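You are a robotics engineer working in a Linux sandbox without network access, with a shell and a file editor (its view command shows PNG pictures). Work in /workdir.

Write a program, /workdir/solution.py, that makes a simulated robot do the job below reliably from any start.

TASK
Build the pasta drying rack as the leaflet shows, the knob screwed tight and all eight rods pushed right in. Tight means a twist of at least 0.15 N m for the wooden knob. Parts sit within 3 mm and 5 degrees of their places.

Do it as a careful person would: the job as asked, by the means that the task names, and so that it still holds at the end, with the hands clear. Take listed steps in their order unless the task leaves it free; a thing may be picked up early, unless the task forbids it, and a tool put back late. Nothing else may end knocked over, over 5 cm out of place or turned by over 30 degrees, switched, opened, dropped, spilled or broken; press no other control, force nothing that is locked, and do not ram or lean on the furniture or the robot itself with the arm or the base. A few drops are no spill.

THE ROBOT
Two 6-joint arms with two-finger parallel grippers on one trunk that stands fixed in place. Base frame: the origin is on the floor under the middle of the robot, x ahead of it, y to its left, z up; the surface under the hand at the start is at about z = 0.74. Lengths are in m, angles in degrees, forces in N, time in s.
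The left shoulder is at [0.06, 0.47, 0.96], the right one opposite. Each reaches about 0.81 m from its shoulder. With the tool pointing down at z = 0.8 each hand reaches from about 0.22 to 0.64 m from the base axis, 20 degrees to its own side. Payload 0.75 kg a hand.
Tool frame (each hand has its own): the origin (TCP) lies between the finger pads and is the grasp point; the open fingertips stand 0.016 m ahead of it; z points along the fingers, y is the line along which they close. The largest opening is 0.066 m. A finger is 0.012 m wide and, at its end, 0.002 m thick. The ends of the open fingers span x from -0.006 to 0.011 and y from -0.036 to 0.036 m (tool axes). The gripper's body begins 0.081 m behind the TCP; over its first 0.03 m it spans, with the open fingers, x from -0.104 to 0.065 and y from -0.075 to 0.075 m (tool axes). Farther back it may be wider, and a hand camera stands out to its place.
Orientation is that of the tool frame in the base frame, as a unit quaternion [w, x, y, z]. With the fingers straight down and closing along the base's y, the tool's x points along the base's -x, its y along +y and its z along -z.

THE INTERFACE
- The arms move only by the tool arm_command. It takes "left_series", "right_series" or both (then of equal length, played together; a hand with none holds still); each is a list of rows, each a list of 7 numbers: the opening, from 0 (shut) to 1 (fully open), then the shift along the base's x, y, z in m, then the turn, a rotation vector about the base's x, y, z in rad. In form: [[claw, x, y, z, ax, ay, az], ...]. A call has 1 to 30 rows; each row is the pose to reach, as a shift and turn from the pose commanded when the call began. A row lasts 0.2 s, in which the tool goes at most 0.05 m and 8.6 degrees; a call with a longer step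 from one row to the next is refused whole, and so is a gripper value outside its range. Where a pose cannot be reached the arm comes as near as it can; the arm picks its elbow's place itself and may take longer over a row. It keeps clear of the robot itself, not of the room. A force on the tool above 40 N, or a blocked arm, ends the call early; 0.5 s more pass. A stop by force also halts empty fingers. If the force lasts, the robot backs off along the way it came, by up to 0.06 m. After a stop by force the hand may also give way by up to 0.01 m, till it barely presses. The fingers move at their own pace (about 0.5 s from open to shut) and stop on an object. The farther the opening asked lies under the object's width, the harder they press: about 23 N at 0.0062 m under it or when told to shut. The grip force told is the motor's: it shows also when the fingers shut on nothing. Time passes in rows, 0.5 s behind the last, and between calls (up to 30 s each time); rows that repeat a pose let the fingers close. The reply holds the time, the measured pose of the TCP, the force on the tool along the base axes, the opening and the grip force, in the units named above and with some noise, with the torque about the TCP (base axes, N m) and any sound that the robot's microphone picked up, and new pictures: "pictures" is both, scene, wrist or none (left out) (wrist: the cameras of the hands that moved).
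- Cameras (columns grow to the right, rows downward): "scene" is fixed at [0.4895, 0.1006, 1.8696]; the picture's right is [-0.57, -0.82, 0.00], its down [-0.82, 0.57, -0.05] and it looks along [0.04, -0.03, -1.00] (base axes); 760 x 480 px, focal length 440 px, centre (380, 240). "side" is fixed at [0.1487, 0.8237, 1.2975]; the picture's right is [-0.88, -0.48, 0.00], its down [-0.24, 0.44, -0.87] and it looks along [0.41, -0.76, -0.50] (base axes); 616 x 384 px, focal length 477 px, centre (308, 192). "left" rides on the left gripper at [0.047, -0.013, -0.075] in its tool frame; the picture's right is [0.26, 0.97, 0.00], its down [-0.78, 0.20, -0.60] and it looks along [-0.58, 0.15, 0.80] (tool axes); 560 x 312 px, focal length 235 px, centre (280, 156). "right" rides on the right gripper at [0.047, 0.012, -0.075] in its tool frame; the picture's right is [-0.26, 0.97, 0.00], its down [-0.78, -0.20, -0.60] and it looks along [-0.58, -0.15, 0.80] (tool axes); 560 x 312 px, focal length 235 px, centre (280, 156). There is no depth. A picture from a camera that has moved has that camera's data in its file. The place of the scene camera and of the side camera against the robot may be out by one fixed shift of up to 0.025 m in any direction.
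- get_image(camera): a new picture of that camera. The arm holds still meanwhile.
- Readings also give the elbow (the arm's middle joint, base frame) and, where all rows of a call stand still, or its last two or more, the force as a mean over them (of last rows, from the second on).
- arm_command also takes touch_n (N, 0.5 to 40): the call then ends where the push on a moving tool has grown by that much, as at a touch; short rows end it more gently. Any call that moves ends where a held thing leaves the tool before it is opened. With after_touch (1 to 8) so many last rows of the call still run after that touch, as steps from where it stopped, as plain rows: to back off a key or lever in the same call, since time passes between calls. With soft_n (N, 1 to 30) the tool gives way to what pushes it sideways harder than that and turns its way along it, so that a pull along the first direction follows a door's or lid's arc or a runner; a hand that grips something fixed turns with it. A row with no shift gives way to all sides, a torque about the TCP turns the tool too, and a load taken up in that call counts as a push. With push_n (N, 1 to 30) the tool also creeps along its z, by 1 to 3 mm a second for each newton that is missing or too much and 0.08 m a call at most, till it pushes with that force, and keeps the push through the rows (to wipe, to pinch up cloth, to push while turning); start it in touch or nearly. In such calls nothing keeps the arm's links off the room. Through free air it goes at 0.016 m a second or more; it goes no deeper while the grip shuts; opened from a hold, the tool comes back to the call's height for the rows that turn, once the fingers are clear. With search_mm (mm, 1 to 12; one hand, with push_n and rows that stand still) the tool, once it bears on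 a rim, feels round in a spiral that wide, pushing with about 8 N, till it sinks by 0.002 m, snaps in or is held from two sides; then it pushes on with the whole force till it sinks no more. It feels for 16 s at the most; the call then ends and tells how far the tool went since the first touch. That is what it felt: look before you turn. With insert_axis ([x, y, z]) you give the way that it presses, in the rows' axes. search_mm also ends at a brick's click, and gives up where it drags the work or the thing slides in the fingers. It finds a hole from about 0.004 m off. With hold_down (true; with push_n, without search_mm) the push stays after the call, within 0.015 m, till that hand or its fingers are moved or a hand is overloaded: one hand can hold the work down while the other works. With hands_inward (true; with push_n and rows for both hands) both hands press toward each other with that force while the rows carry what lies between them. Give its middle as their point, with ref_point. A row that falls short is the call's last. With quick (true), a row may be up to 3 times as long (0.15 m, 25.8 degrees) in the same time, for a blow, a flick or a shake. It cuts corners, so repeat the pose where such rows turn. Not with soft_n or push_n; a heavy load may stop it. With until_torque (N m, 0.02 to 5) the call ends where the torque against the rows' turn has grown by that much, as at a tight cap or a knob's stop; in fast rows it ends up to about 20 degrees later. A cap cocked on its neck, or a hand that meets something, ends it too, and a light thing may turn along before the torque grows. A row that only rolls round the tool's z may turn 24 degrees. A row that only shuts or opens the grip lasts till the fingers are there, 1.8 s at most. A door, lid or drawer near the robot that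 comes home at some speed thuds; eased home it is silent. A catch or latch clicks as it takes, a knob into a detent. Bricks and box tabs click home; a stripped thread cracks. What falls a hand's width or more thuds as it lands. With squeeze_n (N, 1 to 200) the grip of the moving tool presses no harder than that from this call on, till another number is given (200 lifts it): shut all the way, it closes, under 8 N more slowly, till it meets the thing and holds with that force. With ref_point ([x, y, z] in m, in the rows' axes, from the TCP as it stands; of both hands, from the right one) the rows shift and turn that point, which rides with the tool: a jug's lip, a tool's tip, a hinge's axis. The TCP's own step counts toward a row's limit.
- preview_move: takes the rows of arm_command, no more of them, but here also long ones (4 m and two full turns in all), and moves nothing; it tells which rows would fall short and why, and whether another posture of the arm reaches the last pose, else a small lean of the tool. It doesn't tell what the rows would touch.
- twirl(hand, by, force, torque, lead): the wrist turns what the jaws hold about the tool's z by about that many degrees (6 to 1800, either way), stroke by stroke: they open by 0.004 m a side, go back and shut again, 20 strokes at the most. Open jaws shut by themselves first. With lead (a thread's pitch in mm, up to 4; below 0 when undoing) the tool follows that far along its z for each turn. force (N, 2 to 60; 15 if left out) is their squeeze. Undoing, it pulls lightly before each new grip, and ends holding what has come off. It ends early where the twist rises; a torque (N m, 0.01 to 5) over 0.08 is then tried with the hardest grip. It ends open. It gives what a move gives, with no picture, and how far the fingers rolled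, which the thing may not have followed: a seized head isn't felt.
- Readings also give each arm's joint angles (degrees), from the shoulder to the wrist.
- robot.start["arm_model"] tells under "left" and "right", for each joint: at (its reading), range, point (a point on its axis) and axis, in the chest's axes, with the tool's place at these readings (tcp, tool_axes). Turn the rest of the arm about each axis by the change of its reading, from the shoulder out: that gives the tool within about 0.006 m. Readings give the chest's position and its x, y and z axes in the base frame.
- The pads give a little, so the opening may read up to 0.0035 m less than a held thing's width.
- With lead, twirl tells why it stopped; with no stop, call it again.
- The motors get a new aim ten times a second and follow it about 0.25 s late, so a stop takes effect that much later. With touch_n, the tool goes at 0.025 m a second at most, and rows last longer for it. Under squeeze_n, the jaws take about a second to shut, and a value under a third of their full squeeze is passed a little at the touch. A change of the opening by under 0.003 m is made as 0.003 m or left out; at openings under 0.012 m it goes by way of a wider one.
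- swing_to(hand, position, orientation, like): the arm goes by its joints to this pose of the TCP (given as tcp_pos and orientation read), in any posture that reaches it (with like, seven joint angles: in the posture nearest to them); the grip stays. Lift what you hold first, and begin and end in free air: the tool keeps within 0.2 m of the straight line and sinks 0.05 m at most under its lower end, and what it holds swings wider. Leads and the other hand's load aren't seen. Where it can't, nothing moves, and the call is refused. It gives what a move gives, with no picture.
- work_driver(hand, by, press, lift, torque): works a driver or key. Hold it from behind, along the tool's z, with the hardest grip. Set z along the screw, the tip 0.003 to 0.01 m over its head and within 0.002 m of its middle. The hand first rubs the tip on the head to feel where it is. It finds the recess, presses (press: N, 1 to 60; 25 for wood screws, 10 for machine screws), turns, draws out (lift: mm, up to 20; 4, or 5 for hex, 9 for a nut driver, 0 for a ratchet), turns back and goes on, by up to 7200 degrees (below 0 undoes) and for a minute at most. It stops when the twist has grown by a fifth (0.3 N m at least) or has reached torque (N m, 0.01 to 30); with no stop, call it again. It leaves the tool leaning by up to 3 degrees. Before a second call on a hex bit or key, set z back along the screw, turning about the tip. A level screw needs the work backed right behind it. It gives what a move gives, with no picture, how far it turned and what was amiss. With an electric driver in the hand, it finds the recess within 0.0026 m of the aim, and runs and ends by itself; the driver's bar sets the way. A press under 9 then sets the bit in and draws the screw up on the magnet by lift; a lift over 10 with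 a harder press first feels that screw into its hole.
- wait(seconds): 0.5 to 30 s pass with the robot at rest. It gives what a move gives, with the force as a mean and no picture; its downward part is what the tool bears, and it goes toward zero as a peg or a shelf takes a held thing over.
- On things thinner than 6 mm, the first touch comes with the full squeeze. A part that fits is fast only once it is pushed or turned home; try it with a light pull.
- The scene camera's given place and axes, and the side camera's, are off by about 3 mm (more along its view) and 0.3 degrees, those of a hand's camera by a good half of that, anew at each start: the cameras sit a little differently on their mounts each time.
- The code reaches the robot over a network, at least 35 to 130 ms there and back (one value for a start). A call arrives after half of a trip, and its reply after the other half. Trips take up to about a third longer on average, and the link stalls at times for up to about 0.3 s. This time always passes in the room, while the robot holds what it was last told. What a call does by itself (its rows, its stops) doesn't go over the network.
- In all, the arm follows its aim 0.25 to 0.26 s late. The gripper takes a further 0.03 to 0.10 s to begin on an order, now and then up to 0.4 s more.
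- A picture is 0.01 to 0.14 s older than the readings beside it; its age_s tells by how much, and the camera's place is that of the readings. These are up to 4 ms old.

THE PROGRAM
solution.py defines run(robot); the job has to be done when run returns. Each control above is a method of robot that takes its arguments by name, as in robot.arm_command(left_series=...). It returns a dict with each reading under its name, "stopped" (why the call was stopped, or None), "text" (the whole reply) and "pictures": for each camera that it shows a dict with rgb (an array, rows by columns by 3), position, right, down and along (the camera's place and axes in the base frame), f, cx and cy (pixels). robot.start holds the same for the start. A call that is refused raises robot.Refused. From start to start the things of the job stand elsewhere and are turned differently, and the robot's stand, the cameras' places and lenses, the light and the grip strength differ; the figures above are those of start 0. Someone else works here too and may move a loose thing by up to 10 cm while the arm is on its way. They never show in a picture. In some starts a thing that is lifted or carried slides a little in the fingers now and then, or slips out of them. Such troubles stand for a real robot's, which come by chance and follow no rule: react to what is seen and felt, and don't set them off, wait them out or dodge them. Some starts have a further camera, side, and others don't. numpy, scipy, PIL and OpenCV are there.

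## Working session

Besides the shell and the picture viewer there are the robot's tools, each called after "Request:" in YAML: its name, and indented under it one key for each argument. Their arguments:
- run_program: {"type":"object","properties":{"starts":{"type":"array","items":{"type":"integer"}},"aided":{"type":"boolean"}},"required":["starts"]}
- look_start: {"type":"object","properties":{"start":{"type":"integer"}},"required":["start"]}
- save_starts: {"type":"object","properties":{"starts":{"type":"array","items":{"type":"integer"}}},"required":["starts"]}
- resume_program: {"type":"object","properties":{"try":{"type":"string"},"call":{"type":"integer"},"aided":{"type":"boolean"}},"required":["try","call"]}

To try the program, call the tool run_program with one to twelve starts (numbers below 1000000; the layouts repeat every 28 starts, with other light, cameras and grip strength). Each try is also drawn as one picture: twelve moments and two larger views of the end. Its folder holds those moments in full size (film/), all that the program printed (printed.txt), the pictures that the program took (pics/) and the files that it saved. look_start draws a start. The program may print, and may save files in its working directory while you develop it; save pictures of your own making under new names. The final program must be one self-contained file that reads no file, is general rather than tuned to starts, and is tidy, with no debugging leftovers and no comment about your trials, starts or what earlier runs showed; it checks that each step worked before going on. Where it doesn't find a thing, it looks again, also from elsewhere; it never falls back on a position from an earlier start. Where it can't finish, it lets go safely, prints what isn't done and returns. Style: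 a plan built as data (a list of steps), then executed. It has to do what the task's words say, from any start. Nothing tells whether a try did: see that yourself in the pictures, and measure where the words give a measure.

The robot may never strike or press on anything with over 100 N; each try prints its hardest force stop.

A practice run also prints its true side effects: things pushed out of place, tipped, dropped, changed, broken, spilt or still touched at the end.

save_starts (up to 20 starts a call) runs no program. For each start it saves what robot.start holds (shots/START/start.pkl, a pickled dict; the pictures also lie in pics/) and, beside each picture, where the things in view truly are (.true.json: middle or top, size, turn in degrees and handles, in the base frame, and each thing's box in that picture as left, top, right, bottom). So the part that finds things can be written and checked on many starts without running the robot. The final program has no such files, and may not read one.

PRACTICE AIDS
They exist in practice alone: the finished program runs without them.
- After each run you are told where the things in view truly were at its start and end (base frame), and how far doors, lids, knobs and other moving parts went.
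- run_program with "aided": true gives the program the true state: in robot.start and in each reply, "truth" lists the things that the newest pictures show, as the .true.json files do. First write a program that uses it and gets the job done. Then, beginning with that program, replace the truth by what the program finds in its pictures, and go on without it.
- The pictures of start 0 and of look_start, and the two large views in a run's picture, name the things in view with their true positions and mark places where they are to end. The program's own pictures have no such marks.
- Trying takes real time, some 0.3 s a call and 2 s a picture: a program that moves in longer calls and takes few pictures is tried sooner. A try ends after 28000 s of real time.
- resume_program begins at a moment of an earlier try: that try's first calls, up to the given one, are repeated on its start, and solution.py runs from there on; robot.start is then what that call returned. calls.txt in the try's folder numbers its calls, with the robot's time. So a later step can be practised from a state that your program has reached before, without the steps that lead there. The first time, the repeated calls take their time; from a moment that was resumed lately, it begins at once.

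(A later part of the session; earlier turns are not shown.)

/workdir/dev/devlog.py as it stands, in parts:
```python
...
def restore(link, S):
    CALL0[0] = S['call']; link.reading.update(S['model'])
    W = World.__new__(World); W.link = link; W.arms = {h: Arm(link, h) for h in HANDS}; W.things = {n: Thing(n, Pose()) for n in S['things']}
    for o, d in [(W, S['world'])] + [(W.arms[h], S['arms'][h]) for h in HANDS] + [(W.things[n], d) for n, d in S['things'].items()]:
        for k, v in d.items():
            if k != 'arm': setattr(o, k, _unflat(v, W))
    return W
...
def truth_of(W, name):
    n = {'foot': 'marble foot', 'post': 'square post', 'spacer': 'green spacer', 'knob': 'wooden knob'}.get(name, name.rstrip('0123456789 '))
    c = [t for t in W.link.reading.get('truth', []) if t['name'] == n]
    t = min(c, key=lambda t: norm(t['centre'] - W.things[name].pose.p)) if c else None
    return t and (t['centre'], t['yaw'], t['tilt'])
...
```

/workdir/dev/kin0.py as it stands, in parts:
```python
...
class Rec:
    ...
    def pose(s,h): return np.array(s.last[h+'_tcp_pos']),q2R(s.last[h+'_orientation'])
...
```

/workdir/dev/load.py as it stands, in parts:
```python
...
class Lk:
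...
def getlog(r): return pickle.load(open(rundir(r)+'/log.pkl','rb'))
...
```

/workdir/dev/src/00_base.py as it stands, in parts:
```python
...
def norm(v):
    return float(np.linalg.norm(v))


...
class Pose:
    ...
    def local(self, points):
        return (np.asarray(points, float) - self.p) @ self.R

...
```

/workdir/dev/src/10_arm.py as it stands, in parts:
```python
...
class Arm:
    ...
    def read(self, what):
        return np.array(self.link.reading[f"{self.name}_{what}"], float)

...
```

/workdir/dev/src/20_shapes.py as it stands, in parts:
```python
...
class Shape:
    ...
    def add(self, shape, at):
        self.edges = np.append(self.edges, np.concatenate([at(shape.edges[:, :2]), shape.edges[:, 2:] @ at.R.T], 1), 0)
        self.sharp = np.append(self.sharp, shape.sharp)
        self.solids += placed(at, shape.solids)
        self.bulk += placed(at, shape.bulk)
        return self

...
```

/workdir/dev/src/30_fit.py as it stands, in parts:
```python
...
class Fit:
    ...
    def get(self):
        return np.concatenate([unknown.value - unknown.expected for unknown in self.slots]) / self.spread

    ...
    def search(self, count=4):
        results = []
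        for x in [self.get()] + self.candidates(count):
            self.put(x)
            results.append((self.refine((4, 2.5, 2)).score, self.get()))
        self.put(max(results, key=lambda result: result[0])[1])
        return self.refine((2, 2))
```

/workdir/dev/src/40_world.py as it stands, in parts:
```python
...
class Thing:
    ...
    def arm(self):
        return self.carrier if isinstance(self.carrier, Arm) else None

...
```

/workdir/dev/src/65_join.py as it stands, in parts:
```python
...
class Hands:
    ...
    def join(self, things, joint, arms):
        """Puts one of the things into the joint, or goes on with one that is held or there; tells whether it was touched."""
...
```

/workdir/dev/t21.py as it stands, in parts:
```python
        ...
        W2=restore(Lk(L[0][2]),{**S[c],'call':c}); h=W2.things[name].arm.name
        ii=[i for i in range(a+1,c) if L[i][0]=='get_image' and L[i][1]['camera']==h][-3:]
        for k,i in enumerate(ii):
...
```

```bash
cd /workdir; cat dev/ax2.py; cat dev/ax.py; cat dev/load.py; cat dev/sub.py; cat dev/full.py; cat dev/mk.py
```

```text
exec(open('/workdir/dev/ax.py').read())
STEPS=np.arange(-125,126)/1000
def rod_evidence(view,pose):
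    """For each mm along a rod's axis, how much the view speaks for the rod's being there."""
    axis=pose(np.outer(STEPS,UP))
    side=unit(np.cross(pose.R[:,2],view.camera.p-axis)); front=np.cross(side,pose.R[:,2])
    angles=np.array([-90,90,-40,-20,0,20,40])[:,None]*DEG
    points=axis[:,None]+ROD_RADIUS*(np.cos(angles)*front[:,None]+np.sin(angles)*side[:,None])
    pixels=view.project(points).astype(np.float32)
    shown=view.shows(pixels)&(view.camera.local(points)[...,2]>.015)&~hidden(view.camera.p,points.reshape(-1,3),view.solids).reshape(pixels.shape[:2])
    along=np.gradient(pixels[:,4],axis=0)
    normals=np.repeat(unit(along)[:,::-1]*(1,-1),2,0)
    distance,clarity=view.find_edges(pixels[:,:2].reshape(-1,2),normals,2)
    edges=(clarity*np.exp(-.5*(distance/1.)**2)).reshape(-1,2)
    colours=np.log(cv2.remap(view.image,pixels[:,2:,0],pixels[:,2:,1],cv2.INTER_LINEAR)+8)@np.array([[1/3,1,0],[1/3,-1,1],[1/3,0,-1]])
    likeness=np.zeros(colours.shape[:2])
    for end,line in itertools.product((1,-1),range(5)):
        sure=np.nonzero(shown[:,2+line]&(np.abs(STEPS)<.06))[0][::end][-20:]
        half=STEPS*end>=0
        likeness[half,line]=np.exp(-.5*(((colours[half,line]-np.median(colours[sure,line],0))/SIG)**2).sum(1)) if len(sure)>5 else T2
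    ev=((edges-T1)*shown[:,:2]).mean(1)+((likeness-T2)*shown[:,2:]).mean(1)
    return ev*np.minimum(np.linalg.norm(along,axis=1),1.5)
exec(open('/workdir/dev/load.py').read())
CASES=pickle.load(open('/workdir/dev/ax115.pkl','rb'))+pickle.load(open('/workdir/dev/ax119.pkl','rb'))
def unpack(d):
    v=View(dict(rgb=cv2.imdecode(np.frombuffer(d['png'],np.uint8),1),f=d['f'],cx=d['centre'][0]+.5,cy=d['centre'][1]+.5),Pose(*d['cam']))
    v.clear=np.unpackbits(d['clear'])[:v.clear.size].reshape(v.clear.shape); v.solids=[(Pose(p,R),h) for p,R,h in d['solids']]
    return v,Pose(*d['pose'])
def strip(v,P,ss,us):
    c=P(np.outer(ss,UP)); side=unit(np.cross(P.R[:,2],c-v.camera.p))
    pts=c[:,None]+side[:,None]*us[:,None]*ROD_RADIUS; px=v.project(pts).astype(np.float32)
    im=cv2.remap(v.image,px[...,0],px[...,1],cv2.INTER_LINEAR,borderMode=cv2.BORDER_REPLICATE)
    ok=v.shows(px)&(v.camera.local(pts)[...,2]>.015)&~hidden(v.camera.p,pts.reshape(-1,3),v.solids).reshape(pts.shape[:2])
    return im,ok
import glob,sys
for _f in sorted(glob.glob('/workdir/dev/src/[0-8]*.py'))+['/workdir/dev/devlog.py']: exec(compile(open(_f).read(),_f,'exec'))
import json
def note(*a): print(*a)
def dec(p):
    if 'rgb' not in p: p['rgb']=cv2.imdecode(np.frombuffer(p['png'],np.uint8),1)
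    return p
def sheet(ims,cols,out='/workdir/pics/m1.png'):
    h=max(i.shape[0] for i in ims);w=max(i.shape[1] for i in ims);S=np.zeros((h*((len(ims)+cols-1)//cols),w*cols,3),np.uint8)
    for k,i in enumerate(ims): S[k//cols*h:k//cols*h+i.shape[0],k%cols*w:k%cols*w+i.shape[1]]=i
    cv2.imwrite(out,S)
class Lk:
    def __init__(s,st): s.reading=dict(st)
def rundir(r): return sorted(glob.glob(f'/workdir/runs/{r}*'))[0]
def getlog(r): return pickle.load(open(rundir(r)+'/log.pkl','rb'))
def world_at(r,c):
    S=pickle.load(open(rundir(r)+'/states.pkl','rb')); L=getlog(r); lk=Lk(L[0][2]); return restore(lk,{**S[c],'call':c}),L
def view_at(W,L,i,cam=None):
    for n,k,r in L[:i+1]: W.link.reading.update(r)
    cam=cam or L[i][1].get('camera') or list(L[i][2]['pictures'])[0]
    return W.view(Shot(W,cam,dec(L[i][2]['pictures'][cam])))
def true_world(k):
    st=pickle.load(open(f'/workdir/shots/{k}/start.pkl','rb')); W=World(Lk(st)); TT={}
    for f in glob.glob(f'/workdir/shots/{k}/pics/*.true.json'):
        for t in json.load(open(f))['things']: TT[t['name'],tuple(t['centre'])]=t
    T=truth_things([t for t in TT.values() if t['name']!='leaflet'])
    W.things={n:Thing(n,P) for n,P in T.items() if n in SHAPES or n[:3] in('rod','res')}
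    return W
def sub(f,a,b,n=1):
    import glob
    f=glob.glob('/workdir/dev/src/'+f+'*')[0]; s=open(f).read(); assert s.count(a)>=1,(f,a); assert n!=1 or s.count(a)==1,(f,a,s.count(a)); open(f,'w').write(s.replace(a,b))
def cut(f,a,b,new):
    import glob
    f=glob.glob('/workdir/dev/src/'+f+'*')[0]; s=open(f).read(); assert s.count(a)==1,(f,a,s.count(a)); i=s.index(a); j=s.index(b,i+1) if b else len(s); open(f,'w').write(s[:i]+new+s[j:])
def experiment(W):
    done = [title for title, *_ in PLAN].index(RESUME['tag']) + 1 if RESUME and RESUME['tag'] in [t for t, *_ in PLAN] else FROM
    build(Rack(W), PLAN[done:UPTO])
FROM, UPTO = 0, None
ATTEMPTS = 4
# mk.py exp [run call] -> solution.py
import sys,glob,pickle
s=''.join(open(f).read() for f in sorted(glob.glob('/workdir/dev/src/*.py')) if '90_' not in f)+open('/workdir/dev/devlog.py').read()
if len(sys.argv)>2:
    S=pickle.load(open(sorted(glob.glob(f'/workdir/runs/{sys.argv[2]}*'))[0]+'/states.pkl','rb')); c=int(sys.argv[3])
    s+='RESUME = '+repr({**S[c],'call':c})+'\n'
s+=open(f'/workdir/dev/{sys.argv[1]}.py').read(); compile(s,'solution.py','exec'); open('/workdir/solution.py','w').write(s)
```

```bash
cd /workdir; cat dev/src/45_search.py; cat dev/ins.py; cat dev/dry.py
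```

```text
# ---------------------------------------------------------------- searching the table

WORK_AREA = np.array([(0.22, -0.72), (0.95, 0.72)])
ANY = 9.0


def tint(brightness, redness, yellowness):
    """Ranges of a colour's brightness, red over green and green over blue, as logarithms against the table's."""
    return np.array([brightness, redness, yellowness]).T


PALE = tint((0.2, ANY), (-0.17, -0.03), (-0.2, 0.03))
REDDISH = tint((-1.0, 0.0), (0.17, 0.45), (-0.2, 0.25))
BORE = tint((-ANY, -0.8), (-ANY, ANY), (-ANY, ANY)), Shape().box(0.003, 0.003, HUB_HEIGHT - 0.004, HUB_HEIGHT - 0.003)
COLOURS = {
    "leaflet": [(tint((-0.2, ANY), (-0.27, -0.13), (-0.4, -0.2)), None)],
    "foot": [(tint((0.2, ANY), (-0.3, -0.2), (-0.45, -0.3)), None)],
    "spacer": [(tint((-0.8, 0.5), (-0.9, -0.36), (-0.45, -0.15)), None)],
    "pale hub": [(PALE, None), BORE], "dark hub": [(REDDISH, None), BORE], "knob": [(REDDISH, None)],
    "rods on rest": [(PALE, None)], "rod": [(PALE, None)], "post": [(PALE, None)],
    "post in holder": [
        (tint((-0.45, -0.15), (0.035, 0.11), (-0.07, 0.08)), Shape().box(HOLDER_HALF, HOLDER_HALF, 0.029, 0.03)),
        (tint((-0.3, ANY), (-0.2, -0.02), (-0.2, 0.15)), Shape().box(0.008, 0.008, 0.06, 0.25)),
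        (tint((-1.0, ANY), (-0.35, -0.13), (-0.5, -0.24)), Shape().box(0.001, 0.001, 0.273, 0.279))],
}


def tints(view):
    tint = np.log(view.image + 4) @ np.array([[1 / 3, 1, 0], [1 / 3, -1, 1], [1 / 3, 0, -1]], np.float32)
    points = np.array([(x, y, TABLE) for x in np.arange(0.28, 0.75, 0.01) for y in np.arange(-0.5, 0.5, 0.01)])
    pixels = view.project(points)
    x, y = pixels[view.shows(pixels) & ~hidden(view.camera.p, points, view.solids)].round().astype(int).T
    return tint - np.median(tint[y, x], 0) if len(x) > 50 else np.zeros_like(tint)


def uncovered(view):
    """Where nothing that is known is in the way."""
    clear = view.clear.copy()
    for at, half in view.solids:
        corners = at(half * list(itertools.product((1, -1), repeat=3)))
        if view.camera.local(corners)[:, 2].min() > 0.02:
            cv2.fillConvexPoly(clear, cv2.convexHull(view.project(corners).round().astype(np.int32)), 0)
    return clear > 0


class Search:
    """Looks all over the table in one view for a kind of thing in one way of lying, by its colours and its edges."""

    def __init__(self, view, kind, resting=Pose()):
        self.view, self.kind, self.resting = view, kind, resting
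        self.random = random = np.random.default_rng(0)
        self.clear, seen = uncovered(view), tints(view)
        shape = Shape().add(SHAPES[kind], resting)
        self.size = max(half.max() for _, half in shape.bulk)
        self.patches = []
        for (low, high), part in COLOURS[kind][:None if resting.lean < 0.3 else 1]:
            apart = (seen - np.clip(seen, low, high)) / (0.1, 0.025, 0.04)
            likeness = np.where(self.clear, np.exp(-0.5 * (apart ** 2).sum(2)), 0.25)
            self.patches.append((cv2.dilate(likeness, None) if self.patches else likeness, self.within(part or shape)))
        points = self.patches[0][1]
        around = points + unit(random.normal(size=points.shape) * (1, 1, 0)) * 0.018
        self.around = around[np.linalg.norm(around[:, None, :2] - points[:, :2], axis=2).min(1) > 0.009][:70]
        lengths = np.linalg.norm(shape.edges[:, 1] - shape.edges[:, 0], axis=1)
        chosen = random.choice(len(lengths), 200 if shape.sharp.mean() > 0.6 else 600, p=lengths / lengths.sum())
        a, b, *self.faces = shape.edges[chosen].transpose(1, 0, 2)
        self.points, self.ways, self.sharp = a + (b - a) * random.random((len(a), 1)), unit(b - a), shape.sharp[chosen]

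    def within(self, shape):
        areas = np.array([np.sort(half)[1:].prod() for _, half in shape.solids])
        boxes = [shape.solids[i] for i in self.random.choice(len(areas), 1500, p=areas / areas.sum())]
        return np.array([at(half * self.random.uniform(-1, 1, 3)) for at, half in boxes])

    def pixels(self, points, places):
        """Where the points show when the thing is at each of the places (x, y, z, yaw)."""
        cos, sin, (x, y, z) = np.cos(places[:, 3:]), np.sin(places[:, 3:]), points.T
        return self.view.project(places[:, None, :3] + np.stack([cos * x - sin * y, sin * x + cos * y, z + 0 * cos], 2))

    def cells(self, pixels):
        columns, rows = np.clip(pixels + 0.5, 0, np.array(self.clear.shape[::-1]) - 1).astype(int).transpose(2, 0, 1)
        return rows, columns

    def shown(self, point):
        """The share of the thing that nothing hides when it is at the point."""
        return self.clear[self.cells(self.pixels(self.patches[0][1], np.r_[point, 0][None]))].mean()

    def contrast(self, places):
        """How much better the colours suit in the thing than round it."""
        shares = [likeness[self.cells(self.pixels(points[:20 if i else 80], places))].mean(1)
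                  for i, (likeness, points) in enumerate(self.patches)]
        shares[0] -= self.patches[0][0][self.cells(self.pixels(self.around, places))].mean(1) / len(shares)
        return np.prod(np.maximum(shares, 0) + 0.05, 0) ** (1 / len(shares))

    def edginess(self, places, reach):
        """The share of the thing's edges that have an edge of the picture near them."""
        (x, y, z), cos, sin = (self.view.camera.p - places[:, :3]).T, np.cos(places[:, 3]), np.sin(places[:, 3])
        eyes = np.c_[cos * x + sin * y, cos * y - sin * x, z]
        one, other = (eyes @ face.T - (self.points * face).sum(1) for face in self.faces)
        shown = np.where(self.sharp, np.maximum(one, other) > 0, one * other < 0)
        pixels = self.pixels(self.points, places)
        along, cells = self.pixels(self.points + 0.001 * self.ways, places) - pixels, self.cells(pixels)
        layers = np.round(np.arctan2(-along[..., 0], along[..., 1]) / (np.pi / 8)).astype(int) % 8
        return (np.where(self.clear[cells], self.view.edge_map(reach)[(layers, *cells)], 0.3) * shown).sum(1) / (shown.sum(1) + 1)

    def best(self, area=WORK_AREA, heights=lambda places: TABLE):
        """How well the likeliest pose suits the view, from 0 to 2, and that pose; by a narrowing random search."""
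        yaw = 50 * DEG if self.kind == "leaflet" else np.pi
        count = int(np.clip(60000 * np.prod(area[1] - area[0]), 3000, 60000))
        places = self.random.uniform((*area[0], 0, -yaw), (*area[1], 0, yaw), (count, 4))
        places[:, 2] = heights(places[:, :2])
        scores = np.concatenate([self.contrast(part) for part in np.array_split(places, 20)])
        places = places[np.argsort(-scores)[:count // 30]]
        for reach, step in ((4, 0.01), (4, 0.006), (2, 0.004), (2, 0.002), (1, 0.001), (1, 0)):
            places[:, :2] = np.clip(places[:, :2], *area)
            places[:, 2] = heights(places[:, :2])
            scores = self.contrast(places) + self.edginess(places, reach)
            order, best = np.argsort(-scores), []
            while len(order) and len(best) < 12:
                best.append(order[0])
                order = order[np.linalg.norm(places[order, :2] - places[order[0], :2], axis=1) > 0.012]
            leaders = places[best]
            jitter = self.random.normal(size=(120, len(best), 4)) * np.geomspace(0.05, 5, 120)[:, None, None]
            places = (leaders + jitter * step * np.array([1, 1, 0, 0.7 / self.size])).reshape(-1, 4)
        if self.sharp.mean() < 0.6 or self.kind == "leaflet":
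            return scores.max(), Pose(leaders[0, :3], rz(leaders[0, 3])) @ self.resting
        return max((self.polished(place + (0, 0, 0, spin * DEG)) for place in leaders[scores[best] > 0.7 * scores.max()][:5]
                    for spin in (0, 30, -30)), key=lambda found: found[0])

    def polished(self, place):
        start = Pose(place[:3], rz(place[3])) @ self.resting
        guess = Guess(start, terms=[(Unknown(spread(3, 0.1, 0.1, min(10, 0.6 / self.size))), carried(Pose(R=start.R)))])
        match = Fit([(self.view, Guess(self.view.camera), [(self.kind, SHAPES[self.kind], guess)])]).search(2).match
        pose = guess.pose() @ self.resting.inv()
        return self.contrast(np.r_[pose.p, pose.yaw][None])[0] + match.get(self.kind, 0), guess.pose()
# ins.py run a b : compact insertion log with the true depth of the rod's tip
import re,sys,glob,numpy as np
f=sorted(glob.glob(f'/workdir/runs/{sys.argv[1]}*'))[0]+'/notes.txt'; a,b=int(sys.argv[2]),int(sys.argv[3]); out=[]
for l in open(f):
    m=re.match(r'\[(\d+)\] (\w+) (.*)',l)
    if not m or not a<=int(m[1])<=b: continue
    t=re.findall(r'\(\[(.*?)\], (\S+), (\S+?)\)',m[3]); d=''
    if len(t)==2 and m[2] in('enter','pushed','shortfall'):
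        r,p=(np.array(eval(x[0])) for x in t); d=' T%.0f/%s'%(np.linalg.norm((r-p)[:2])*1e3-98,t[1][2])
    h=re.sub(r' +',' ',m[3].split('([')[0].replace('True ','').replace('0.','.')).strip()
    if m[2]=='misfit': out.append(f'm({h})')
    elif m[2] in('enter','pushed','shortfall'): out.append(f'{m[2][0].upper()}{m[1]}({h}{d})')
    elif m[2] in('fetch','TROUBLE','closed'): out.append(f'\n{m[1]} {m[2]} {h[:50 if m[2]!="closed" else 16]}:')
print(' '.join(out))
# dry.py a b : whole plan with an ideal robot and perfect perception
exec(open('/workdir/dev/load.py').read())
import types
VERB=len(sys.argv)>3
N=[]
def note(*a):
    N.append(a)
    if VERB and a[0] not in('settle','misfit','enter','pushed','turn','closed','shortfall','dragged','inspect'): print('   ',*a)
def keep_fit(*a): pass
def checkpoint(*a): pass
def servo_log(*a): pass
def truth_of(*a): return None
Chain.slack=lambda s,q:(np.zeros(6),np.zeros(6))
STIFFNESS=np.full(6,1e9)
class Fake:
    class Refused(Exception): pass
    def __init__(s,st):
        s.start=dict(st); s.r=dict(st); s.t=0; s.calls=0; s.pics=0; s.turned=0
        s.ch={h:Chain(st,h) for h in HANDS}; s.q={h:np.array(st[h+'_joint angles'])[MOVING_JOINTS]*DEG for h in HANDS}; s.g={h:1. for h in HANDS}
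    def reply(s,dt):
        s.t+=dt+.6; s.calls+=1; r={'stopped':None,'time_s':s.t}
        for h in HANDS:
            r[h+'_joint angles']=np.insert(s.q[h]/DEG,2,0); r[h+'_tcp_pos']=s.ch[h].pose(s.q[h]).p
            r[h+'_moment']=[0,0,.3 if s.turned>7*2*np.pi else 0]
        return r
    def arm_command(s,**k):
        h=[h for h in HANDS if h+'_series' in k][0]; rows=np.array(k[h+'_series']); P=s.ch[h].pose(s.q[h]); q0=s.q[h]
        for row in rows:
            q=s.ch[h].posture(Pose(P.p+row[1:4],turn(row[4:])@P.R))
            if q is None or np.abs(q-s.q[h]).max()>1: print('BAD ROW',h,s.q[h]/DEG,q); q=s.q[h] if q is None else q
            s.q[h]=q
        if s.g[h]==0 and np.abs(q0-s.q[h])[:5].max()<.01 and s.W.things['knob'].carrier is s.W.things['post']: s.turned+=abs(q0[5]-s.q[h][5])
        r=s.reply(.2*len(rows))
        if rows[-1,0]!=s.g[h]:
            s.g[h]=rows[-1,0]; r[h+'_opening']=s.g[h]*.066
            if s.g[h]==0:
                p=s.ch[h].pose(s.q[h])((0,0,.008)); t=min((t for t in s.W.things.values() if t.kind in WIDTHS),key=lambda t:min(norm(t.pose((0,0,z))-p) for z in GRIP_POINTS[t.kind]))
                r[h+'_opening']=WIDTHS[t.kind]-.001 if min(norm(t.pose((0,0,z))-p) for z in GRIP_POINTS[t.kind])<.025 else 0
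        return r
    def swing_to(s,hand,position,orientation,like):
        s.q[hand]=np.array(like)[MOVING_JOINTS]*DEG; return s.reply(1.5)
def shoot(s,n): s.link.robot.pics+=1; return types.SimpleNamespace(name=n)
_V={}; _view=World.view
def fview(s,shot):
    if shot.name not in HANDS: return shot
    if shot.name not in _V:
        v=View(s.link.robot.start['pictures'][shot.name],s.mounts[shot.name]); v.mask_fingers(Pose(),FULL_OPENING); v.name=shot.name; _V[shot.name]=v
    return _V[shot.name]
World.shoot=shoot; World.view=fview; World.gauge=lambda s,v,r:len(v)>2 or len(N)%3>0
Joint.beyond=lambda s,c:0.
def locate(s,views,things,wide=1):
    return types.SimpleNamespace(sightings=[],match={t.name:1 for t in things},seen={t.name:99 for t in things},places={t:t.seat if t.name=='knob' and t.seat and not t.arm else t.place for t in things})
World.locate=locate; Lookout.review=lambda s:None
def dry(k):
    st=pickle.load(open(f'/workdir/shots/{k}/start.pkl','rb')); F=Fake(st); W=World(Link(F)); F.W=W
    TT={}
    for f in glob.glob(f'/workdir/shots/{k}/pics/*.true.json'):
        for t in json.load(open(f))['things']: TT[t['name'],tuple(t['centre'])]=t
    T=truth_things([t for t in TT.values() if t['name']!='leaflet'])
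    def survey(s):
        W.things={n:Thing(n,P) for n,P in T.items() if n in SHAPES or n[:3] in('rod','res')}
        v=View(st['pictures']['scene'],W.overhead); W.things['leaflet']=Thing('leaflet',Search(v,'leaflet').best()[1])
        for a in W.arms.values(): a.rest(); W.park(a)
    Lookout.survey=survey; N.clear(); t0=time.process_time()
    if len(T)<17: print(k,'only',sorted(T)); return
    try: build(Rack(W),PLAN)
    except Exception: print(traceback.format_exc()[-900:])
    print(k,'cpu',round(time.process_time()-t0),'sim',round(F.t),'calls',F.calls,'pics',F.pics,'foot',W.things['foot'].pose.p[:2],[a[3] for a in N if a[0]=='drag'],[a[1] for a in N if a[0]=='shift'],'fetch',[a[1:3] for a in N if a[0]=='fetch' and a[2]>3],'vant',[a[2] for a in N if a[0]=='vantage' and a[2]>7],set(str(a[1]) for a in N if a[0]=='TROUBLE'),flush=True)
if __name__=='__main__':
  for k in (range(int(sys.argv[1]),int(sys.argv[2])) if ',' not in sys.argv[1] else eval(sys.argv[1])): dry(k)
```

```bash
cd /workdir; ls runs | tail -14; cat dev/notes.py; grep -h "fetch" runs/031*/notes.txt | awk '{print $2,$3,$4,$5,$6}' | awk '{ if ($2=="rod") c=$4; else if ($3=="hub") c=$4; else c=$3; printf "%s:%s ", $2, c } END {print ""}'; grep -E "fetch|TROUBLE|shift|STEP" runs/031*118/notes.txt | cut -c1-150
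```

```text
029_start4
030_start4
031_start112
031_start113
031_start114
031_start115
031_start117
031_start118
031_start119
031_start120
031_start121
031_start122
031_start125
031_start135
# nt.py run a b [regex to drop]
import sys,re,glob
f=sorted(glob.glob(f'/workdir/runs/{sys.argv[1]}*'))[0]+'/notes.txt'; a,b=int(sys.argv[2]),int(sys.argv[3]); drop=sys.argv[4] if len(sys.argv)>4 else 'CHECKPOINT'
for l in open(f):
    m=re.match(r'\[(\d+)\]',l)
    if m and a<=int(m[1])<=b and not re.search(drop,l):
        l=re.sub(r'np\.(float64|str_)\(([^)]*)\)',r'\2',l.rstrip()); l=re.sub(r'(\d\.\d{3})\d+',r'\1',l); l=re.sub(r"[',]","",l); l=re.sub(r' +',' ',l); l=re.sub(r'(?<![\d.])(-?)0\.',r'\1.',l)
        if 'locate' in l: l=re.sub(r'(?<=\)) (spacer|post|pale hub|dark hub|foot): \(([.\d]+) (\d+) \[[^\]]*\]\)',r' \1:\2',l)
        print(l[:200])
post:2.6 pale:0.2 spacer:0.4 dark:0.0 knob:3.1 post:0.0 pale:0.3 spacer:0.0 dark:0.1 knob:0.6 rod:0.0 rod:0.0 rod:0.1 rod:0.1 rod:0.0 rod:0.0 rod:0.1 rod:0.0 post:0.6 pale:0.1 spacer:1.3 dark:0.0 knob:5.8 rod:0.1 rod:0.0 rod:1.6 rod:1.8 post:0.0 pale:0.2 spacer:0.2 dark:0.0 knob:0.6 rod:0.0 rod:0.0 post:1.6 pale:0.0 spacer:1.5 dark:3.3 knob:1.5 rod:0.0 rod:0.0 rod:0.0 rod:0.1 rod:0.0 rod:0.0 rod:0.0 rod:0.0 post:0.1 pale:0.9 spacer:0.2 dark:9.9 dark:1.8 post:0.0 pale:0.8 spacer:0.0 dark:0.3 knob:1.2 rod:0.0 rod:0.0 rod:0.0 rod:0.0 rod:0.0 rod:0.0 rod:0.0 rod:0.0 post:0.0 pale:0.0 spacer:1.8 dark:0.2 knob:1.0 rod:0.0 rod:0.0 rod:0.0 rod:0.3 rod:0.0 rod:0.0 rod:0.0 rod:0.0 post:0.0 pale:0.8 spacer:0.4 dark:3.4 knob:0.7 rod:0.0 rod:0.0 rod:0.0 rod:0.0 rod:0.1 rod:0.0 rod:0.1 rod:0.0 post:2.7 pale:0.0 spacer:0.3 dark:0.4 knob:0.0 rod:0.0 rod:0.0 rod:0.1 rod:0.0 rod:0.0 rod:0.0 rod:0.1 rod:0.0 post:0.0 pale:0.2 spacer:1.1 dark:0.0 knob:7.4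 knob:8.6 rod:3.1 post:0.0 pale:1.7 spacer:0.1 spacer:1.0 dark:2.3 knob:1.0 rod:0.0 rod:0.0 rod:0.0 rod:0.0 rod:0.0 rod:0.0 rod:0.0 rod:0.0 
[0] STEP find the parts 0.0 1
[40] STEP bring the foot within reach 153.6 51
[41] STEP stand the post in the foot 153.6 55
[42] fetch post 0.1 left [ -7.88   0.   149.38] 80
[80] STEP slide the pale hub onto the post 233.3 65
[81] fetch pale hub 0.9 right [ 0.   -4.   23.85] 30
[114] STEP slide the spacer onto the post 301.6 73
[115] fetch spacer 0.2 right [-0.    4.   23.82] 30
[147] STEP slide the dark hub onto the post 359.3 81
[148] fetch dark hub 9.9 left [-4.59 -0.   23.32] 35
[166] TROUBLE the left hand cannot reach there 
[184] TROUBLE the left hand cannot reach there 
[198] TROUBLE the dark hub has to be held in another way 
[205] fetch dark hub 1.8 left [-5.66  0.   21.88] 45
[208] TROUBLE the dark hub is not where it was 
```

```bash
cd /workdir; cat dev/devlog.py; python3 dev/notes.py 031_start115 74 86 'review|settle' | cut -c1-220
```

```text
# ---- development logging (not part of the final program)
import pickle, time, traceback, os, base64, zlib
np.set_printoptions(precision=2, suppress=True, linewidth=200)
LOG = []
_TXT = []
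_FITS = []
def note(*a):
    _TXT.append(f"[{len(LOG)-1}] " + " ".join(str(x) for x in a))
def draw(fit, i=0, sc=2, crop=None):
    view, camera, bodies = fit.sightings[i]
    px, n, *_ = fit.samples(view, camera, bodies, 3)
    im = cv2.resize(view.image.clip(0, 255).astype(np.uint8)[..., ::-1], None, fx=sc, fy=sc, interpolation=cv2.INTER_CUBIC)
    if len(px):
        d, c = view.find_edges(px, n, 2)
        for p, dd, cc in zip(px, d, c):
            cv2.circle(im, tuple(np.round((p + .5) * sc - .5).astype(int)), 0 if sc < 2 else 1, (0, 255, 0) if cc > .4 and abs(dd) < .8 else (255, 0, 255), -1)
        if crop:
            m = np.clip((px.mean(0) * sc - np.array(crop) / 2), 0, np.array(im.shape[1::-1]) - crop).astype(int); im = im[m[1]:m[1] + crop[1], m[0]:m[0] + crop[0]]
    elif crop: im = im[:crop[1], :crop[0]]
    return im
def keep_fit(fit, tag):
    for i in range(len(fit.sightings)):
        im = draw(fit, i, 2); cv2.putText(im, f'{len(LOG)-1} {tag}', (5, 30), 0, 1, (0, 255, 255), 2)
        _FITS.append((len(LOG) - 1, tag, cv2.imencode('.jpg', im, [cv2.IMWRITE_JPEG_QUALITY, 50])[1].tobytes()))
class Recorder:
    def __init__(s, robot):
        s._r = robot; s.start = robot.start; s.Refused = robot.Refused
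        LOG.append(('start', {}, s._slim(robot.start)))
    def _slim(s, r):
        r = dict(r)
        r['pictures'] = {k: {**{a: b for a, b in v.items() if a != 'rgb'}, 'png': cv2.imencode('.webp', v['rgb'], [cv2.IMWRITE_WEBP_QUALITY, 93])[1].tobytes()} for k, v in r.get('pictures', {}).items()}
        return r
    def __getattr__(s, name):
        def f(**k):
            r = getattr(s._r, name)(**k); LOG.append((name, k, s._slim(r)))
            if r.get('stopped'): note('STOP', name, r['stopped'])
            return r
        return f
def _flat(o):
    if isinstance(o, Pose): return ('P', o.p.tolist(), o.R.tolist())
    if isinstance(o, np.ndarray): return ('A', o.tolist())
    if isinstance(o, Arm): return ('arm', o.name)
    if isinstance(o, Thing): return ('thing', o.name)
    if isinstance(o, dict): return ('D', [(_flat(k), _flat(v)) for k, v in o.items()])
    if isinstance(o, (list, tuple)): return ('L', [_flat(v) for v in o])
    return ('V', o.item() if isinstance(o, np.generic) else o)
def _unflat(t, W):
    k = t[0]
    return Pose(t[1], t[2]) if k == 'P' else np.array(t[1]) if k == 'A' else W.arms[t[1]] if k == 'arm' else W.things[t[1]] if k == 'thing' else \
        {_unflat(a, W): _unflat(b, W) for a, b in t[1]} if k == 'D' else [_unflat(v, W) for v in t[1]] if k == 'L' else t[1]
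STATES = {}
def checkpoint(W, tag):
    skip = ('link', 'chain', 'shape', 'arms', 'things')
    f = lambda o: {k: _flat(v) for k, v in vars(o).items() if k not in skip}
    STATES[len(LOG) - 1 + CALL0[0]] = dict(tag=tag, world=f(W), arms={h: f(a) for h, a in W.arms.items()}, things={n: f(t) for n, t in W.things.items()},
                                model={k: W.link.reading[k] for k in ('arm_model', 'chest position')})
    note('CHECKPOINT', tag, len(LOG) - 1 + CALL0[0]); open('notes.txt', 'w').write("\n".join(_TXT) + "\n")
CALL0 = [0]
def restore(link, S):
    CALL0[0] = S['call']; link.reading.update(S['model'])
    W = World.__new__(World); W.link = link; W.arms = {h: Arm(link, h) for h in HANDS}; W.things = {n: Thing(n, Pose()) for n in S['things']}
    for o, d in [(W, S['world'])] + [(W.arms[h], S['arms'][h]) for h in HANDS] + [(W.things[n], d) for n, d in S['things'].items()]:
        for k, v in d.items():
            if k != 'arm': setattr(o, k, _unflat(v, W))
    return W
def truth_things(T):
    out = {}; rods = []
    for t in T:
        n = t['name']; p = np.array(t['centre']); R = rz(t['yaw'] * DEG)
        if n in ('rod rest', 'post holder'): continue
        if n == 'rod': rods.append(Pose(p, R @ rx(np.pi / 2))); continue
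        n = {'marble foot': 'foot', 'square post': 'post', 'green spacer': 'spacer', 'wooden knob': 'knob'}.get(n, n)
        p[2] = .77 if n == 'post' else .74; out[n] = Pose(p, R)
    if 'post' in out: out['holder'] = out['post'].shifted(-.03 * UP)
    rods.sort(key=lambda P: -P.p[1])
    for i, P in enumerate(rods): out[f'rod {i+1}'] = P
    for i in range(len(rods) // 4):
        g = rods[4 * i:4 * i + 4]; out[f'rest {i+1}'] = Pose(np.mean([P.p for P in g], 0) * (1, 1, 0) + .74 * UP, rz(heading(g[0].R[:, 2])))
    return out
def truth_of(W, name):
    n = {'foot': 'marble foot', 'post': 'square post', 'spacer': 'green spacer', 'knob': 'wooden knob'}.get(name, name.rstrip('0123456789 '))
    c = [t for t in W.link.reading.get('truth', []) if t['name'] == n]
    t = min(c, key=lambda t: norm(t['centre'] - W.things[name].pose.p)) if c else None
    return t and (t['centre'], t['yaw'], t['tilt'])
SERVO = []
def servo_log(arm, path, way, turned, free):
    SERVO.append((len(LOG) - 1, arm.name, free, np.array(path[-3:]), len(path), way, turned, arm.q, arm.force.copy(), arm.trim[1].copy(), arm.trim[-1].copy(), arm.zero.copy()))
def save_log():
    pickle.dump(SERVO, open('servo.pkl', 'wb'))
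    pickle.dump(LOG, open('log.pkl', 'wb')); open('notes.txt', 'w').write("\n".join(_TXT) + "\n")
    pickle.dump(STATES, open('states.pkl', 'wb')); pickle.dump(_FITS, open('fits.pkl', 'wb'))
def run(robot):
    t0 = time.time(); link = Link(Recorder(robot))
    try:
        experiment(restore(link, RESUME) if RESUME else World(link))
    except Exception:
        note(traceback.format_exc()); print(traceback.format_exc()[-600:])
    finally:
        note('real', round(time.time() - t0), 'cpu', round(time.process_time()), 'sim', link.reading['time_s']); save_log()
RESUME = None
[79] dragged [.54 .02 .74] [-3.72 -.07 1.35] ([.535 .022 .752] 44.0 0)
[80] dragged [.52 .04 .74] [-2.93 -.91 -.34] ([.511 .038 .752] 42.0 0)
[81] dragged [ .43 -.02 .74] [8.33 7.61 1.01] ([.437 -.012 .752] 42.0 0)
[82] STOP arm_command stopped in row 19 (left hand): the arm was blocked (hand on something outside); the commanded pose is now the measured one
[86] TROUBLE the left arm was stopped in row 19 (left hand): the arm was blocked (hand on something outside); the commanded pose is now the measured one
```

```bash
cd /workdir; python3 dev/notes.py 031_start115 40 100 'review|settle|CHECK' | cut -c1-200; python3 - <<'E'
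exec(open('/workdir/dev/load.py').read())
L=getlog('031_start115')
for i in range(76,88):
    n,k,r=L[i]; print(i,n,len(k.get('left_series',[])),np.round(r.get('left_tcp_pos',[0]),3),r.get('left_ft_force'),np.round(r.get('left_joint angles',[0])))
print(np.round(np.array(L[82][1]['left_series'])[[0,5,10,15,18,-1]],3))
E
```

```text
[40] adjust {knob: .67 spacer: .88 rod 7: .69 rod 1: .89 rod 4: .69 post: .86 holder: .7 rod 2: .82 rod 6: .65 rod 3: .78 foot: .81 pale hub: .75 rod 5: .6 rod 8: .55 dark hub: .67} {left: ([-.56 -.17
[40] adjust {knob: .69 spacer: .87 rod 7: .71 rod 1: .9 rod 4: .7 post: .86 holder: .69 rod 2: .83 rod 6: .65 rod 3: .79 foot: .81 pale hub: .76 rod 5: .61 rod 8: .53 dark hub: .66} {left: ([-.62 -.14
[40] STEP bring the foot within reach 150.6 51
[41] drag left [[.57 .005] [.544 .021] [.517 .038] [.428 -.024] [.339 -.086]] [spacer]
[45] locate [right] 1.5 {spacer: (.86 94 [-1.6 -1.3 -.9 .1 .2 -.5])}
[47] locate [right] 1.5 {spacer: (.89 118 [-.1 -.2 -.3 .1 .2 .3])}
[53] locate [right] .7 {spacer: (.94 132 [.4 .3 -.7 .0 .0 -.1])}
[54] closed spacer 27.2 23.0 [-.76 .82 2.46] ([.405 -.162 .751] -122.0 0)
[56] locate [right] 1.0 {spacer: (.86 87 [1.1 .3 -2.2 -.1 -.0 .0])}
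[64] drag left [[.57 .005] [.544 .021] [.517 .038] [.428 -.024] [.339 -.086]] []
[68] locate [left] 2 {foot: (.94 128 [-.6 -.8 .2 -.0 -.1 .0])}
[79] dragged [.54 .02 .74] [-3.72 -.07 1.35] ([.535 .022 .752] 44.0 0)
[80] dragged [.52 .04 .74] [-2.93 -.91 -.34] ([.511 .038 .752] 42.0 0)
[81] dragged [ .43 -.02 .74] [8.33 7.61 1.01] ([.437 -.012 .752] 42.0 0)
[82] STOP arm_command stopped in row 19 (left hand): the arm was blocked (hand on something outside); the commanded pose is now the measured one
[86] TROUBLE the left arm was stopped in row 19 (left hand): the arm was blocked (hand on something outside); the commanded pose is now the measured one
[94] drag right [[.403 -.044] [.387 -.054] [.371 -.065] [.355 -.075] [.339 -.086]] []
[98] locate [right] 2 {foot: (.96 130 [2.9 5.7 -.9 .2 .1 -3.0])}
76 arm_command 8 [0.56 0.01 0.79] [-4.8, 5.0, -1.2] [43. 62.  0. 44. -1. 44. -1.]
77 arm_command 9 [0.56 0.   0.78] [0.6, -1.9, -2.7] [43. 64.  0. 43. -1. 42. -1.]
78 arm_command 4 [0.56 0.   0.78] [5.4, -3.8, 4.3] [43. 64.  0. 43. -1. 43. -1.]
79 arm_command 9 [0.53 0.02 0.78] [19.9, -15.6, 9.1] [44. 61.  0. 47. -1. 50. -2.]
80 arm_command 10 [0.51 0.04 0.78] [22.7, -20.5, 6.9] [44. 62.  0. 43. -1. 63. -2.]
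81 arm_command 25 [ 0.43 -0.02  0.78] [13.8, 10.6, 9.6] [53. 60.  0. 46. -2. 64. -2.]
82 arm_command 25 [ 0.4  -0.04  0.78] [7.1, -11.5, 0.6] [57. 61.  0. 44. -2. 66. -1.]
83 swing_to 0 [ 0.4  -0.04  0.78] [8.7, -12.9, -0.7] [57. 61.  0. 44. -2. 66. -1.]
84 arm_command 4 [ 0.4  -0.04  0.78] [4.1, -6.1, -0.9] [57. 61.  0. 44. -2. 65. -1.]
85 arm_command 11 [ 0.39 -0.04  0.84] [9.6, -13.6, 0.2] [57. 52.  0. 48. -2. 70. -1.]
86 arm_command 2 [ 0.39 -0.03  0.84] [5.7, -9.8, -0.1] [57. 52.  0. 48. -2. 70. -1.]
87 swing_to 0 [ 0.39 -0.04  0.84] [3.6, -5.7, 0.1] [57. 52.  0. 48. -2. 70. -1.]
[[ 0.   -0.   -0.01  0.01 -0.02 -0.01 -0.01]
 [ 0.   -0.02 -0.02  0.02 -0.04 -0.02 -0.05]
 [ 0.   -0.05 -0.03 -0.01  0.02  0.01 -0.09]
 [ 0.   -0.07 -0.04 -0.01  0.01  0.01 -0.13]
 [ 0.   -0.08 -0.05 -0.01  0.01  0.01 -0.15]
 [ 0.   -0.09 -0.06  0.   -0.01 -0.   -0.18]]
```

```bash
cd /workdir; cat > dev/slid.py <<'E'
# slid.py runprefix : true motion of held things in the hand (tool frame from read joints + calibration)
exec(open('/workdir/dev/load.py').read())
import re
for d in sorted(glob.glob(f'/workdir/runs/{sys.argv[1]}*')):
    r=d.split('/')[-1]; S=pickle.load(open(d+'/states.pkl','rb')); L=getlog(r); out=[]
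    for c,s in S.items():
        if not s['tag'].endswith('picked'): continue
        name=s['tag'][:-7]; W=restore(Lk(L[0][2]),{**s,'call':c}); th=W.things[name]; arm=th.arm; P=[]
        i=c
        while i>0 and not (L[i][0]=='arm_command' and L[i][1].get(arm.name+'_series',[[0]])[0][0]>0): i-=1
        for j in range(i+1,len(L)):
            n,k,rd=L[j]; W.link.reading.update(rd)
            if n=='arm_command' and k.get(arm.name+'_series',[[0]])[0][0]>0: break
            if n=='get_image':
                t=truth_of(W,name)
                if t and norm(np.array(t[0])-th.pose.p)<.15: P.append(arm.pose.local(t[0])*1e3)
        if len(P)>2: out.append(f"{name[:4]}{name[-1]}:{np.round(P[1]-P[0]).astype(int)[[0,2]].tolist()}".replace(' ',''))
    print(r[-3:],' '.join(out))
E
python3 dev/slid.py 031
```

```text
112 postt:[1,0] paleb:[0,0] spacr:[0,0] darkb:[0,0]
113 postt:[0,0] paleb:[0,0] spacr:[0,0] darkb:[0,0] knobb:[0,0] rod4:[0,0] rod8:[0,0] rod3:[1,-34] rod5:[0,0] rod2:[0,-34] rod7:[0,0] rod1:[0,-34] rod6:[-1,0]
114 postt:[0,0] paleb:[0,0] spacr:[0,0] darkb:[0,0] knobb:[0,0] rod4:[0,0] rod8:[0,0] rod3:[47,-50] rod7:[-1,0] rod7:[-1,0] rod7:[-1,0] rod7:[-1,0]
115 postt:[0,0] paleb:[0,0] spacr:[-1,-1] darkb:[0,0] knobb:[0,0] rod4:[0,0] rod5:[0,0] rod5:[0,0] rod5:[0,0] rod5:[0,0]
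117 postt:[0,0] paleb:[-1,-1] spacr:[0,-1] darkb:[0,0] knobb:[0,0] rod1:[0,0] rod8:[0,0] rod2:[65,-84] rod7:[0,1] rod3:[-62,-79] rod6:[0,0] rod4:[4,-41] rod5:[0,0]
118 postt:[0,0] paleb:[0,0] spacr:[0,0] darkb:[0,0] darkb:[0,0] darkb:[0,0]
119 postt:[0,0] paleb:[0,0] spacr:[0,0] darkb:[0,0] knobb:[0,0] rod4:[0,0] rod5:[1,0] rod5:[1,0] rod3:[0,0] rod6:[0,0] rod2:[17,-140] rod7:[0,1] rod1:[74,-89] rod8:[22,-17]
120 postt:[1,1] paleb:[0,0] spacr:[0,0] darkb:[-1,-1] knobb:[0,0] rod4:[0,0] rod8:[0,0] rod3:[5,-71] rod7:[-1,0] rod2:[3,-71] rod6:[0,0] rod1:[0,-71] rod5:[0,0]
121 postt:[0,0] paleb:[0,0] spacr:[0,0] darkb:[0,0] knobb:[0,0] rod4:[0,0] rod5:[0,0] rod3:[37,-100] rod6:[0,0] rod2:[-39,-94] rod7:[0,0] rod1:[6,-46] rod8:[-6,-62]
122 postt:[-1,0] paleb:[0,0] spacr:[0,0] darkb:[0,0] knobb:[0,0] rod1:[1,0] rod5:[0,0] rod2:[35,-145] rod6:[-26,-78] rod3:[36,-144] rod7:[-23,-82] rod4:[109,-96] rod8:[-28,-81]
125 postt:[0,0] paleb:[0,0] spacr:[0,0] darkb:[0,0] knobb:[0,0] rod8:[0,0] rod8:[0,0] rod8:[0,0] rod8:[0,0]
135 postt:[0,0] paleb:[0,0] spacr:[-1,1] darkb:[-1,1] knobb:[0,0] rod1:[0,0] rod8:[0,0] rod2:[0,0] rod7:[0,0] rod3:[-38,-137] rod6:[0,0] rod4:[8,-90] rod5:[0,0]
```

```bash
cd /workdir; cat > dev/slid.py <<'E'
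# slid.py runprefix : true motion of held things in the hand (tool frame from read joints + calibration)
exec(open('/workdir/dev/load.py').read())
import re
TN={'foot': 'marble foot', 'post': 'square post', 'spacer': 'green spacer', 'knob': 'wooden knob'}
for d in sorted(glob.glob(f'/workdir/runs/{sys.argv[1]}*')):
    r=d.split('/')[-1]; S=pickle.load(open(d+'/states.pkl','rb')); L=getlog(r); out=[]; done=set()
    for c,s in S.items():
        if not s['tag'].endswith('picked'): continue
        name=s['tag'][:-7]; W=restore(Lk(L[0][2]),{**s,'call':c}); th=W.things[name]; arm=th.arm; P=[]
        i=c
        while i>0 and not (L[i][0]=='arm_command' and L[i][1].get(arm.name+'_series',[[0]])[0][0]>0): i-=1
        if i in done: continue
        done.add(i)
        while L[i][0]!='get_image': i-=1
        for j in range(i,len(L)):
            n,k,rd=L[j]; W.link.reading.update(rd)
            if j>c and n=='arm_command' and k.get(arm.name+'_series',[[0]])[0][0]>0: break
            if n=='get_image':
                b=th.pose((0,0,.116)) if name=='post' else th.pose.p
                T=[t['centre'] for t in rd.get('truth',[]) if t['name']==TN.get(name,th.kind) and norm(np.array(t['centre'])-b)<.032]
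                if T: P.append((j,arm.pose.local(T[0])*1e3))
        if len(P)>2:
            D=[(b[0],np.round(b[1]-a[1]).astype(int).tolist()) for a,b in zip(P,P[1:]) if norm((b[1]-a[1])[[0,2]])>3.5]
            if D: out.append(f"{name}@{c}:{D[:4]}".replace(' ',''))
    print(r[-3:],' '.join(out))
E
python3 dev/slid.py 031; python3 dev/slid.py 028
```

```text
112 post@76:[(82,[-1,2,-8])] palehub@122:[(127,[5,-4,-2])] spacer@157:[(162,[0,7,4])]
113 palehub@142:[(148,[7,-11,-4])] darkhub@252:[(257,[-5,10,6])] knob@293:[(298,[3,-8,-3])] rod4@452:[(458,[-8,2,3])] rod8@518:[(524,[-7,-6,-2])] rod7@698:[(703,[13,-4,0])] rod1@736:[(741,[10,10,3])] rod6@774:[(781,[-10,-6,3])]
114 post@58:[(58,[17,-2,5]),(64,[1,22,7])] palehub@95:[(100,[10,-5,-5])] rod4@403:[(409,[-15,-4,7])] rod8@460:[(467,[9,6,-2])] rod3@517:[(524,[4,7,7])] rod7@576:[(581,[2,-3,-3]),(695,[-4,-7,10])]
115 spacer@216:[(222,[11,1,-4])] knob@298:[(303,[-9,4,3])] rod4@451:[(458,[8,-2,1])] rod5@505:[(511,[-12,4,0]),(571,[15,-5,2]),(578,[-14,5,3]),(588,[13,-4,-3])]
117 post@85:[(92,[1,7,-12])] spacer@183:[(188,[-6,-2,3])] darkhub@215:[(220,[7,9,-4])] rod1@392:[(398,[11,11,-3])] rod8@443:[(448,[0,-4,-7])] rod2@494:[(501,[2,8,3])] rod7@531:[(538,[14,-1,-3])] rod3@588:[(595,[8,10,5])] rod6@623:[(628,[10,-8,-1])] rod5@711:[(718,[-4,-3,-3])]
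118 post@53:[(58,[-3,-5,-9])] palehub@91:[(98,[-7,10,5]),(105,[3,0,4])] spacer@128:[(133,[-2,8,4])] darkhub@158:[(164,[1,7,-3]),(175,[-5,-7,2]),(182,[4,9,-3]),(193,[-5,-8,2])]
119 post@87:[(93,[5,-8,-5])] darkhub@190:[(196,[-5,0,2])] rod4@381:[(387,[10,-5,-4])] rod5@419:[(424,[-9,-6,5]),(507,[11,8,-2]),(514,[-11,-7,0])] rod3@547:[(553,[6,2,-3])] rod6@579:[(587,[4,6,7])] rod7@662:[(668,[-8,-8,3])] rod1@707:[(712,[-3,0,-3])] rod8@753:[(759,[-4,-3,6])]
120 palehub@105:[(110,[0,0,6])] spacer@141:[(146,[-8,5,9])] knob@202:[(208,[-7,10,8])] rod8@415:[(421,[-7,3,7])] rod7@501:[(507,[-13,-3,2])] rod6@599:[(604,[-15,3,0])] rod1@636:[(641,[-5,0,1])] rod5@678:[(684,[-5,2,7])]
121 palehub@123:[(129,[-3,6,2])] darkhub@194:[(199,[3,6,2])] knob@232:[(237,[-5,-2,2])] rod5@452:[(457,[-4,7,-1])] rod3@488:[(493,[-4,13,3])] rod6@528:[(535,[-5,-1,-1])] rod2@575:[(582,[-5,8,2])] rod1@647:[(652,[3,4,2])] rod8@683:[(691,[-10,7,-1])]
122 post@76:[(84,[0,2,4])] palehub@132:[(138,[5,3,1])] spacer@170:[(175,[3,1,3])] knob@232:[(237,[6,0,2])] rod5@433:[(439,[-2,0,3])] rod2@476:[(482,[-5,-1,1])] rod3@555:[(562,[-5,-1,1])] rod8@730:[(735,[-5,1,0])]
125 post@80:[(87,[-1,2,-6])] rod8@500:[(569,[1,-4,-6])]
135 palehub@114:[(119,[-9,0,7])] spacer@164:[(169,[-5,8,13])] knob@246:[(251,[-4,15,3])] rod8@451:[(456,[-11,10,3])] rod2@497:[(502,[-10,5,1])] rod7@545:[(552,[15,0,1])] rod3@614:[(620,[-5,0,2])] rod6@660:[(666,[11,5,-4])] rod4@708:[(715,[4,3,-2])] rod5@745:[(750,[4,0,-1])]
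rt0 post@80:[(85,[-3,-5,-14])] palehub@139:[(144,[7,7,-4])] spacer@178:[(182,[-1,-1,6])] darkhub@213:[(218,[7,-2,-3])] knob@251:[(256,[2,-1,8])] rod4@423:[(427,[12,5,1])] rod3@534:[(539,[7,7,4])] rod7@572:[(577,[4,-4,1])] rod2@610:[(615,[11,7,3])] rod6@741:[(747,[1,-2,4])] rod1@852:[(857,[15,3,0])] rod5@887:[(892,[-2,-1,5])]
t13 post@83:[(88,[4,-4,2])] palehub@138:[(151,[3,0,-1]),(156,[-7,5,3])] darkhub@251:[(256,[0,1,-4])]
t17 post@72:[(77,[-3,-9,-7])] palehub@228:[(233,[3,-4,-4])] darkhub@326:[(330,[5,4,-1])] knob@361:[(365,[4,-4,-5])] rod8@542:[(546,[4,9,3])] rod4@608:[(613,[-9,-1,-4])] rod3@844:[(844,[1,1,3])] rod6@903:[(909,[3,7,11])] rod5@1043:[(1043,[1,-2,7]),(1055,[3,-1,3]),(1063,[7,12,1])] rod1@1109:[(1117,[-11,-4,-1])]
rt2 post@66:[(71,[3,17,7])] spacer@197:[(201,[1,0,-4])]
t20 palehub@158:[(164,[-18,-7,7])] knob@296:[(301,[1,4,7])] rod4@475:[(482,[-3,-5,-2])] rod8@518:[(525,[-20,-1,0])] rod3@578:[(597,[-18,-11,3])] rod7@628:[(633,[1,2,8])] rod2@663:[(667,[-12,-9,3])] rod6@701:[(706,[-12,10,1]),(854,[15,-10,2]),(860,[-16,11,-2])]
rt4 palehub@103:[(108,[-4,0,4])] spacer@148:[(153,[11,0,-5])] knob@210:[(214,[5,1,1])] rod4@356:[(361,[-4,-6,0])] rod8@397:[(402,[-8,0,-3])] rod7@485:[(506,[-13,-5,6])] rod6@645:[(650,[-13,-1,3])] rod1@690:[(694,[-7,-5,-1]),(728,[6,8,1]),(734,[-6,-8,-1])] rod5@781:[(789,[-5,2,-2])]
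```

```bash
cd /workdir; cat > dev/slid.py <<'E'
# slid.py runprefix : large in-hand corrections between closing and entering
import re,sys,glob,numpy as np
for d in sorted(glob.glob(f'/workdir/runs/{sys.argv[1]}*')):
    out=[]; name=None
    for l in open(d+'/notes.txt'):
        m=re.match(r'\[(\d+)\] closed ((?:pale |dark )?[a-z]+(?: \d(?= ))?) ',l)
        if m: name=m[2]; k=0
        elif re.match(r'\[\d+\] (enter|TROUBLE|STEP)',l): name=None
        elif name and ' locate ' in l:
            m=re.search(r"'%s': \(([\d.]+), (\d+), (\[.*?\])\)"%name,l); k+=1
            if m:
                v=np.array(eval(m[3]))
                if max(abs(v[[0,2]]))>3 or abs(v[4])>4: out.append(f"{l.split()[0]}{name}#{k} {m[1]} {v[[0,2,4]].round().astype(int).tolist()}".replace(', ',','))
    print(d[-3:],'; '.join(out))
E
python3 dev/slid.py 031
```

```text
112 [201]dark hub#3 0.72 [1,-1,-4]
113 [525]rod 8#2 0.83 [-3,2,1]; [923]rod 6#2 0.81 [0,3,2]
114 [65]post#3 0.74 [15,6,-3]
115 
117 [711]rod 5#1 0.68 [-2,-3,-2]
118 [106]pale hub#3 0.73 [2,3,1]
119 [792]rod 8#6 0.38 [0,0,-5]; [792]rod 8#7 0.43 [0,0,-7]; [794]rod 8#8 0.44 [0,0,-6]; [794]rod 8#9 0.84 [0,0,-14]
120 
121 
122 
125 
135 [170]spacer#2 0.59 [4,1,-2]; [424]rod 1#6 0.88 [0,0,-5]
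```

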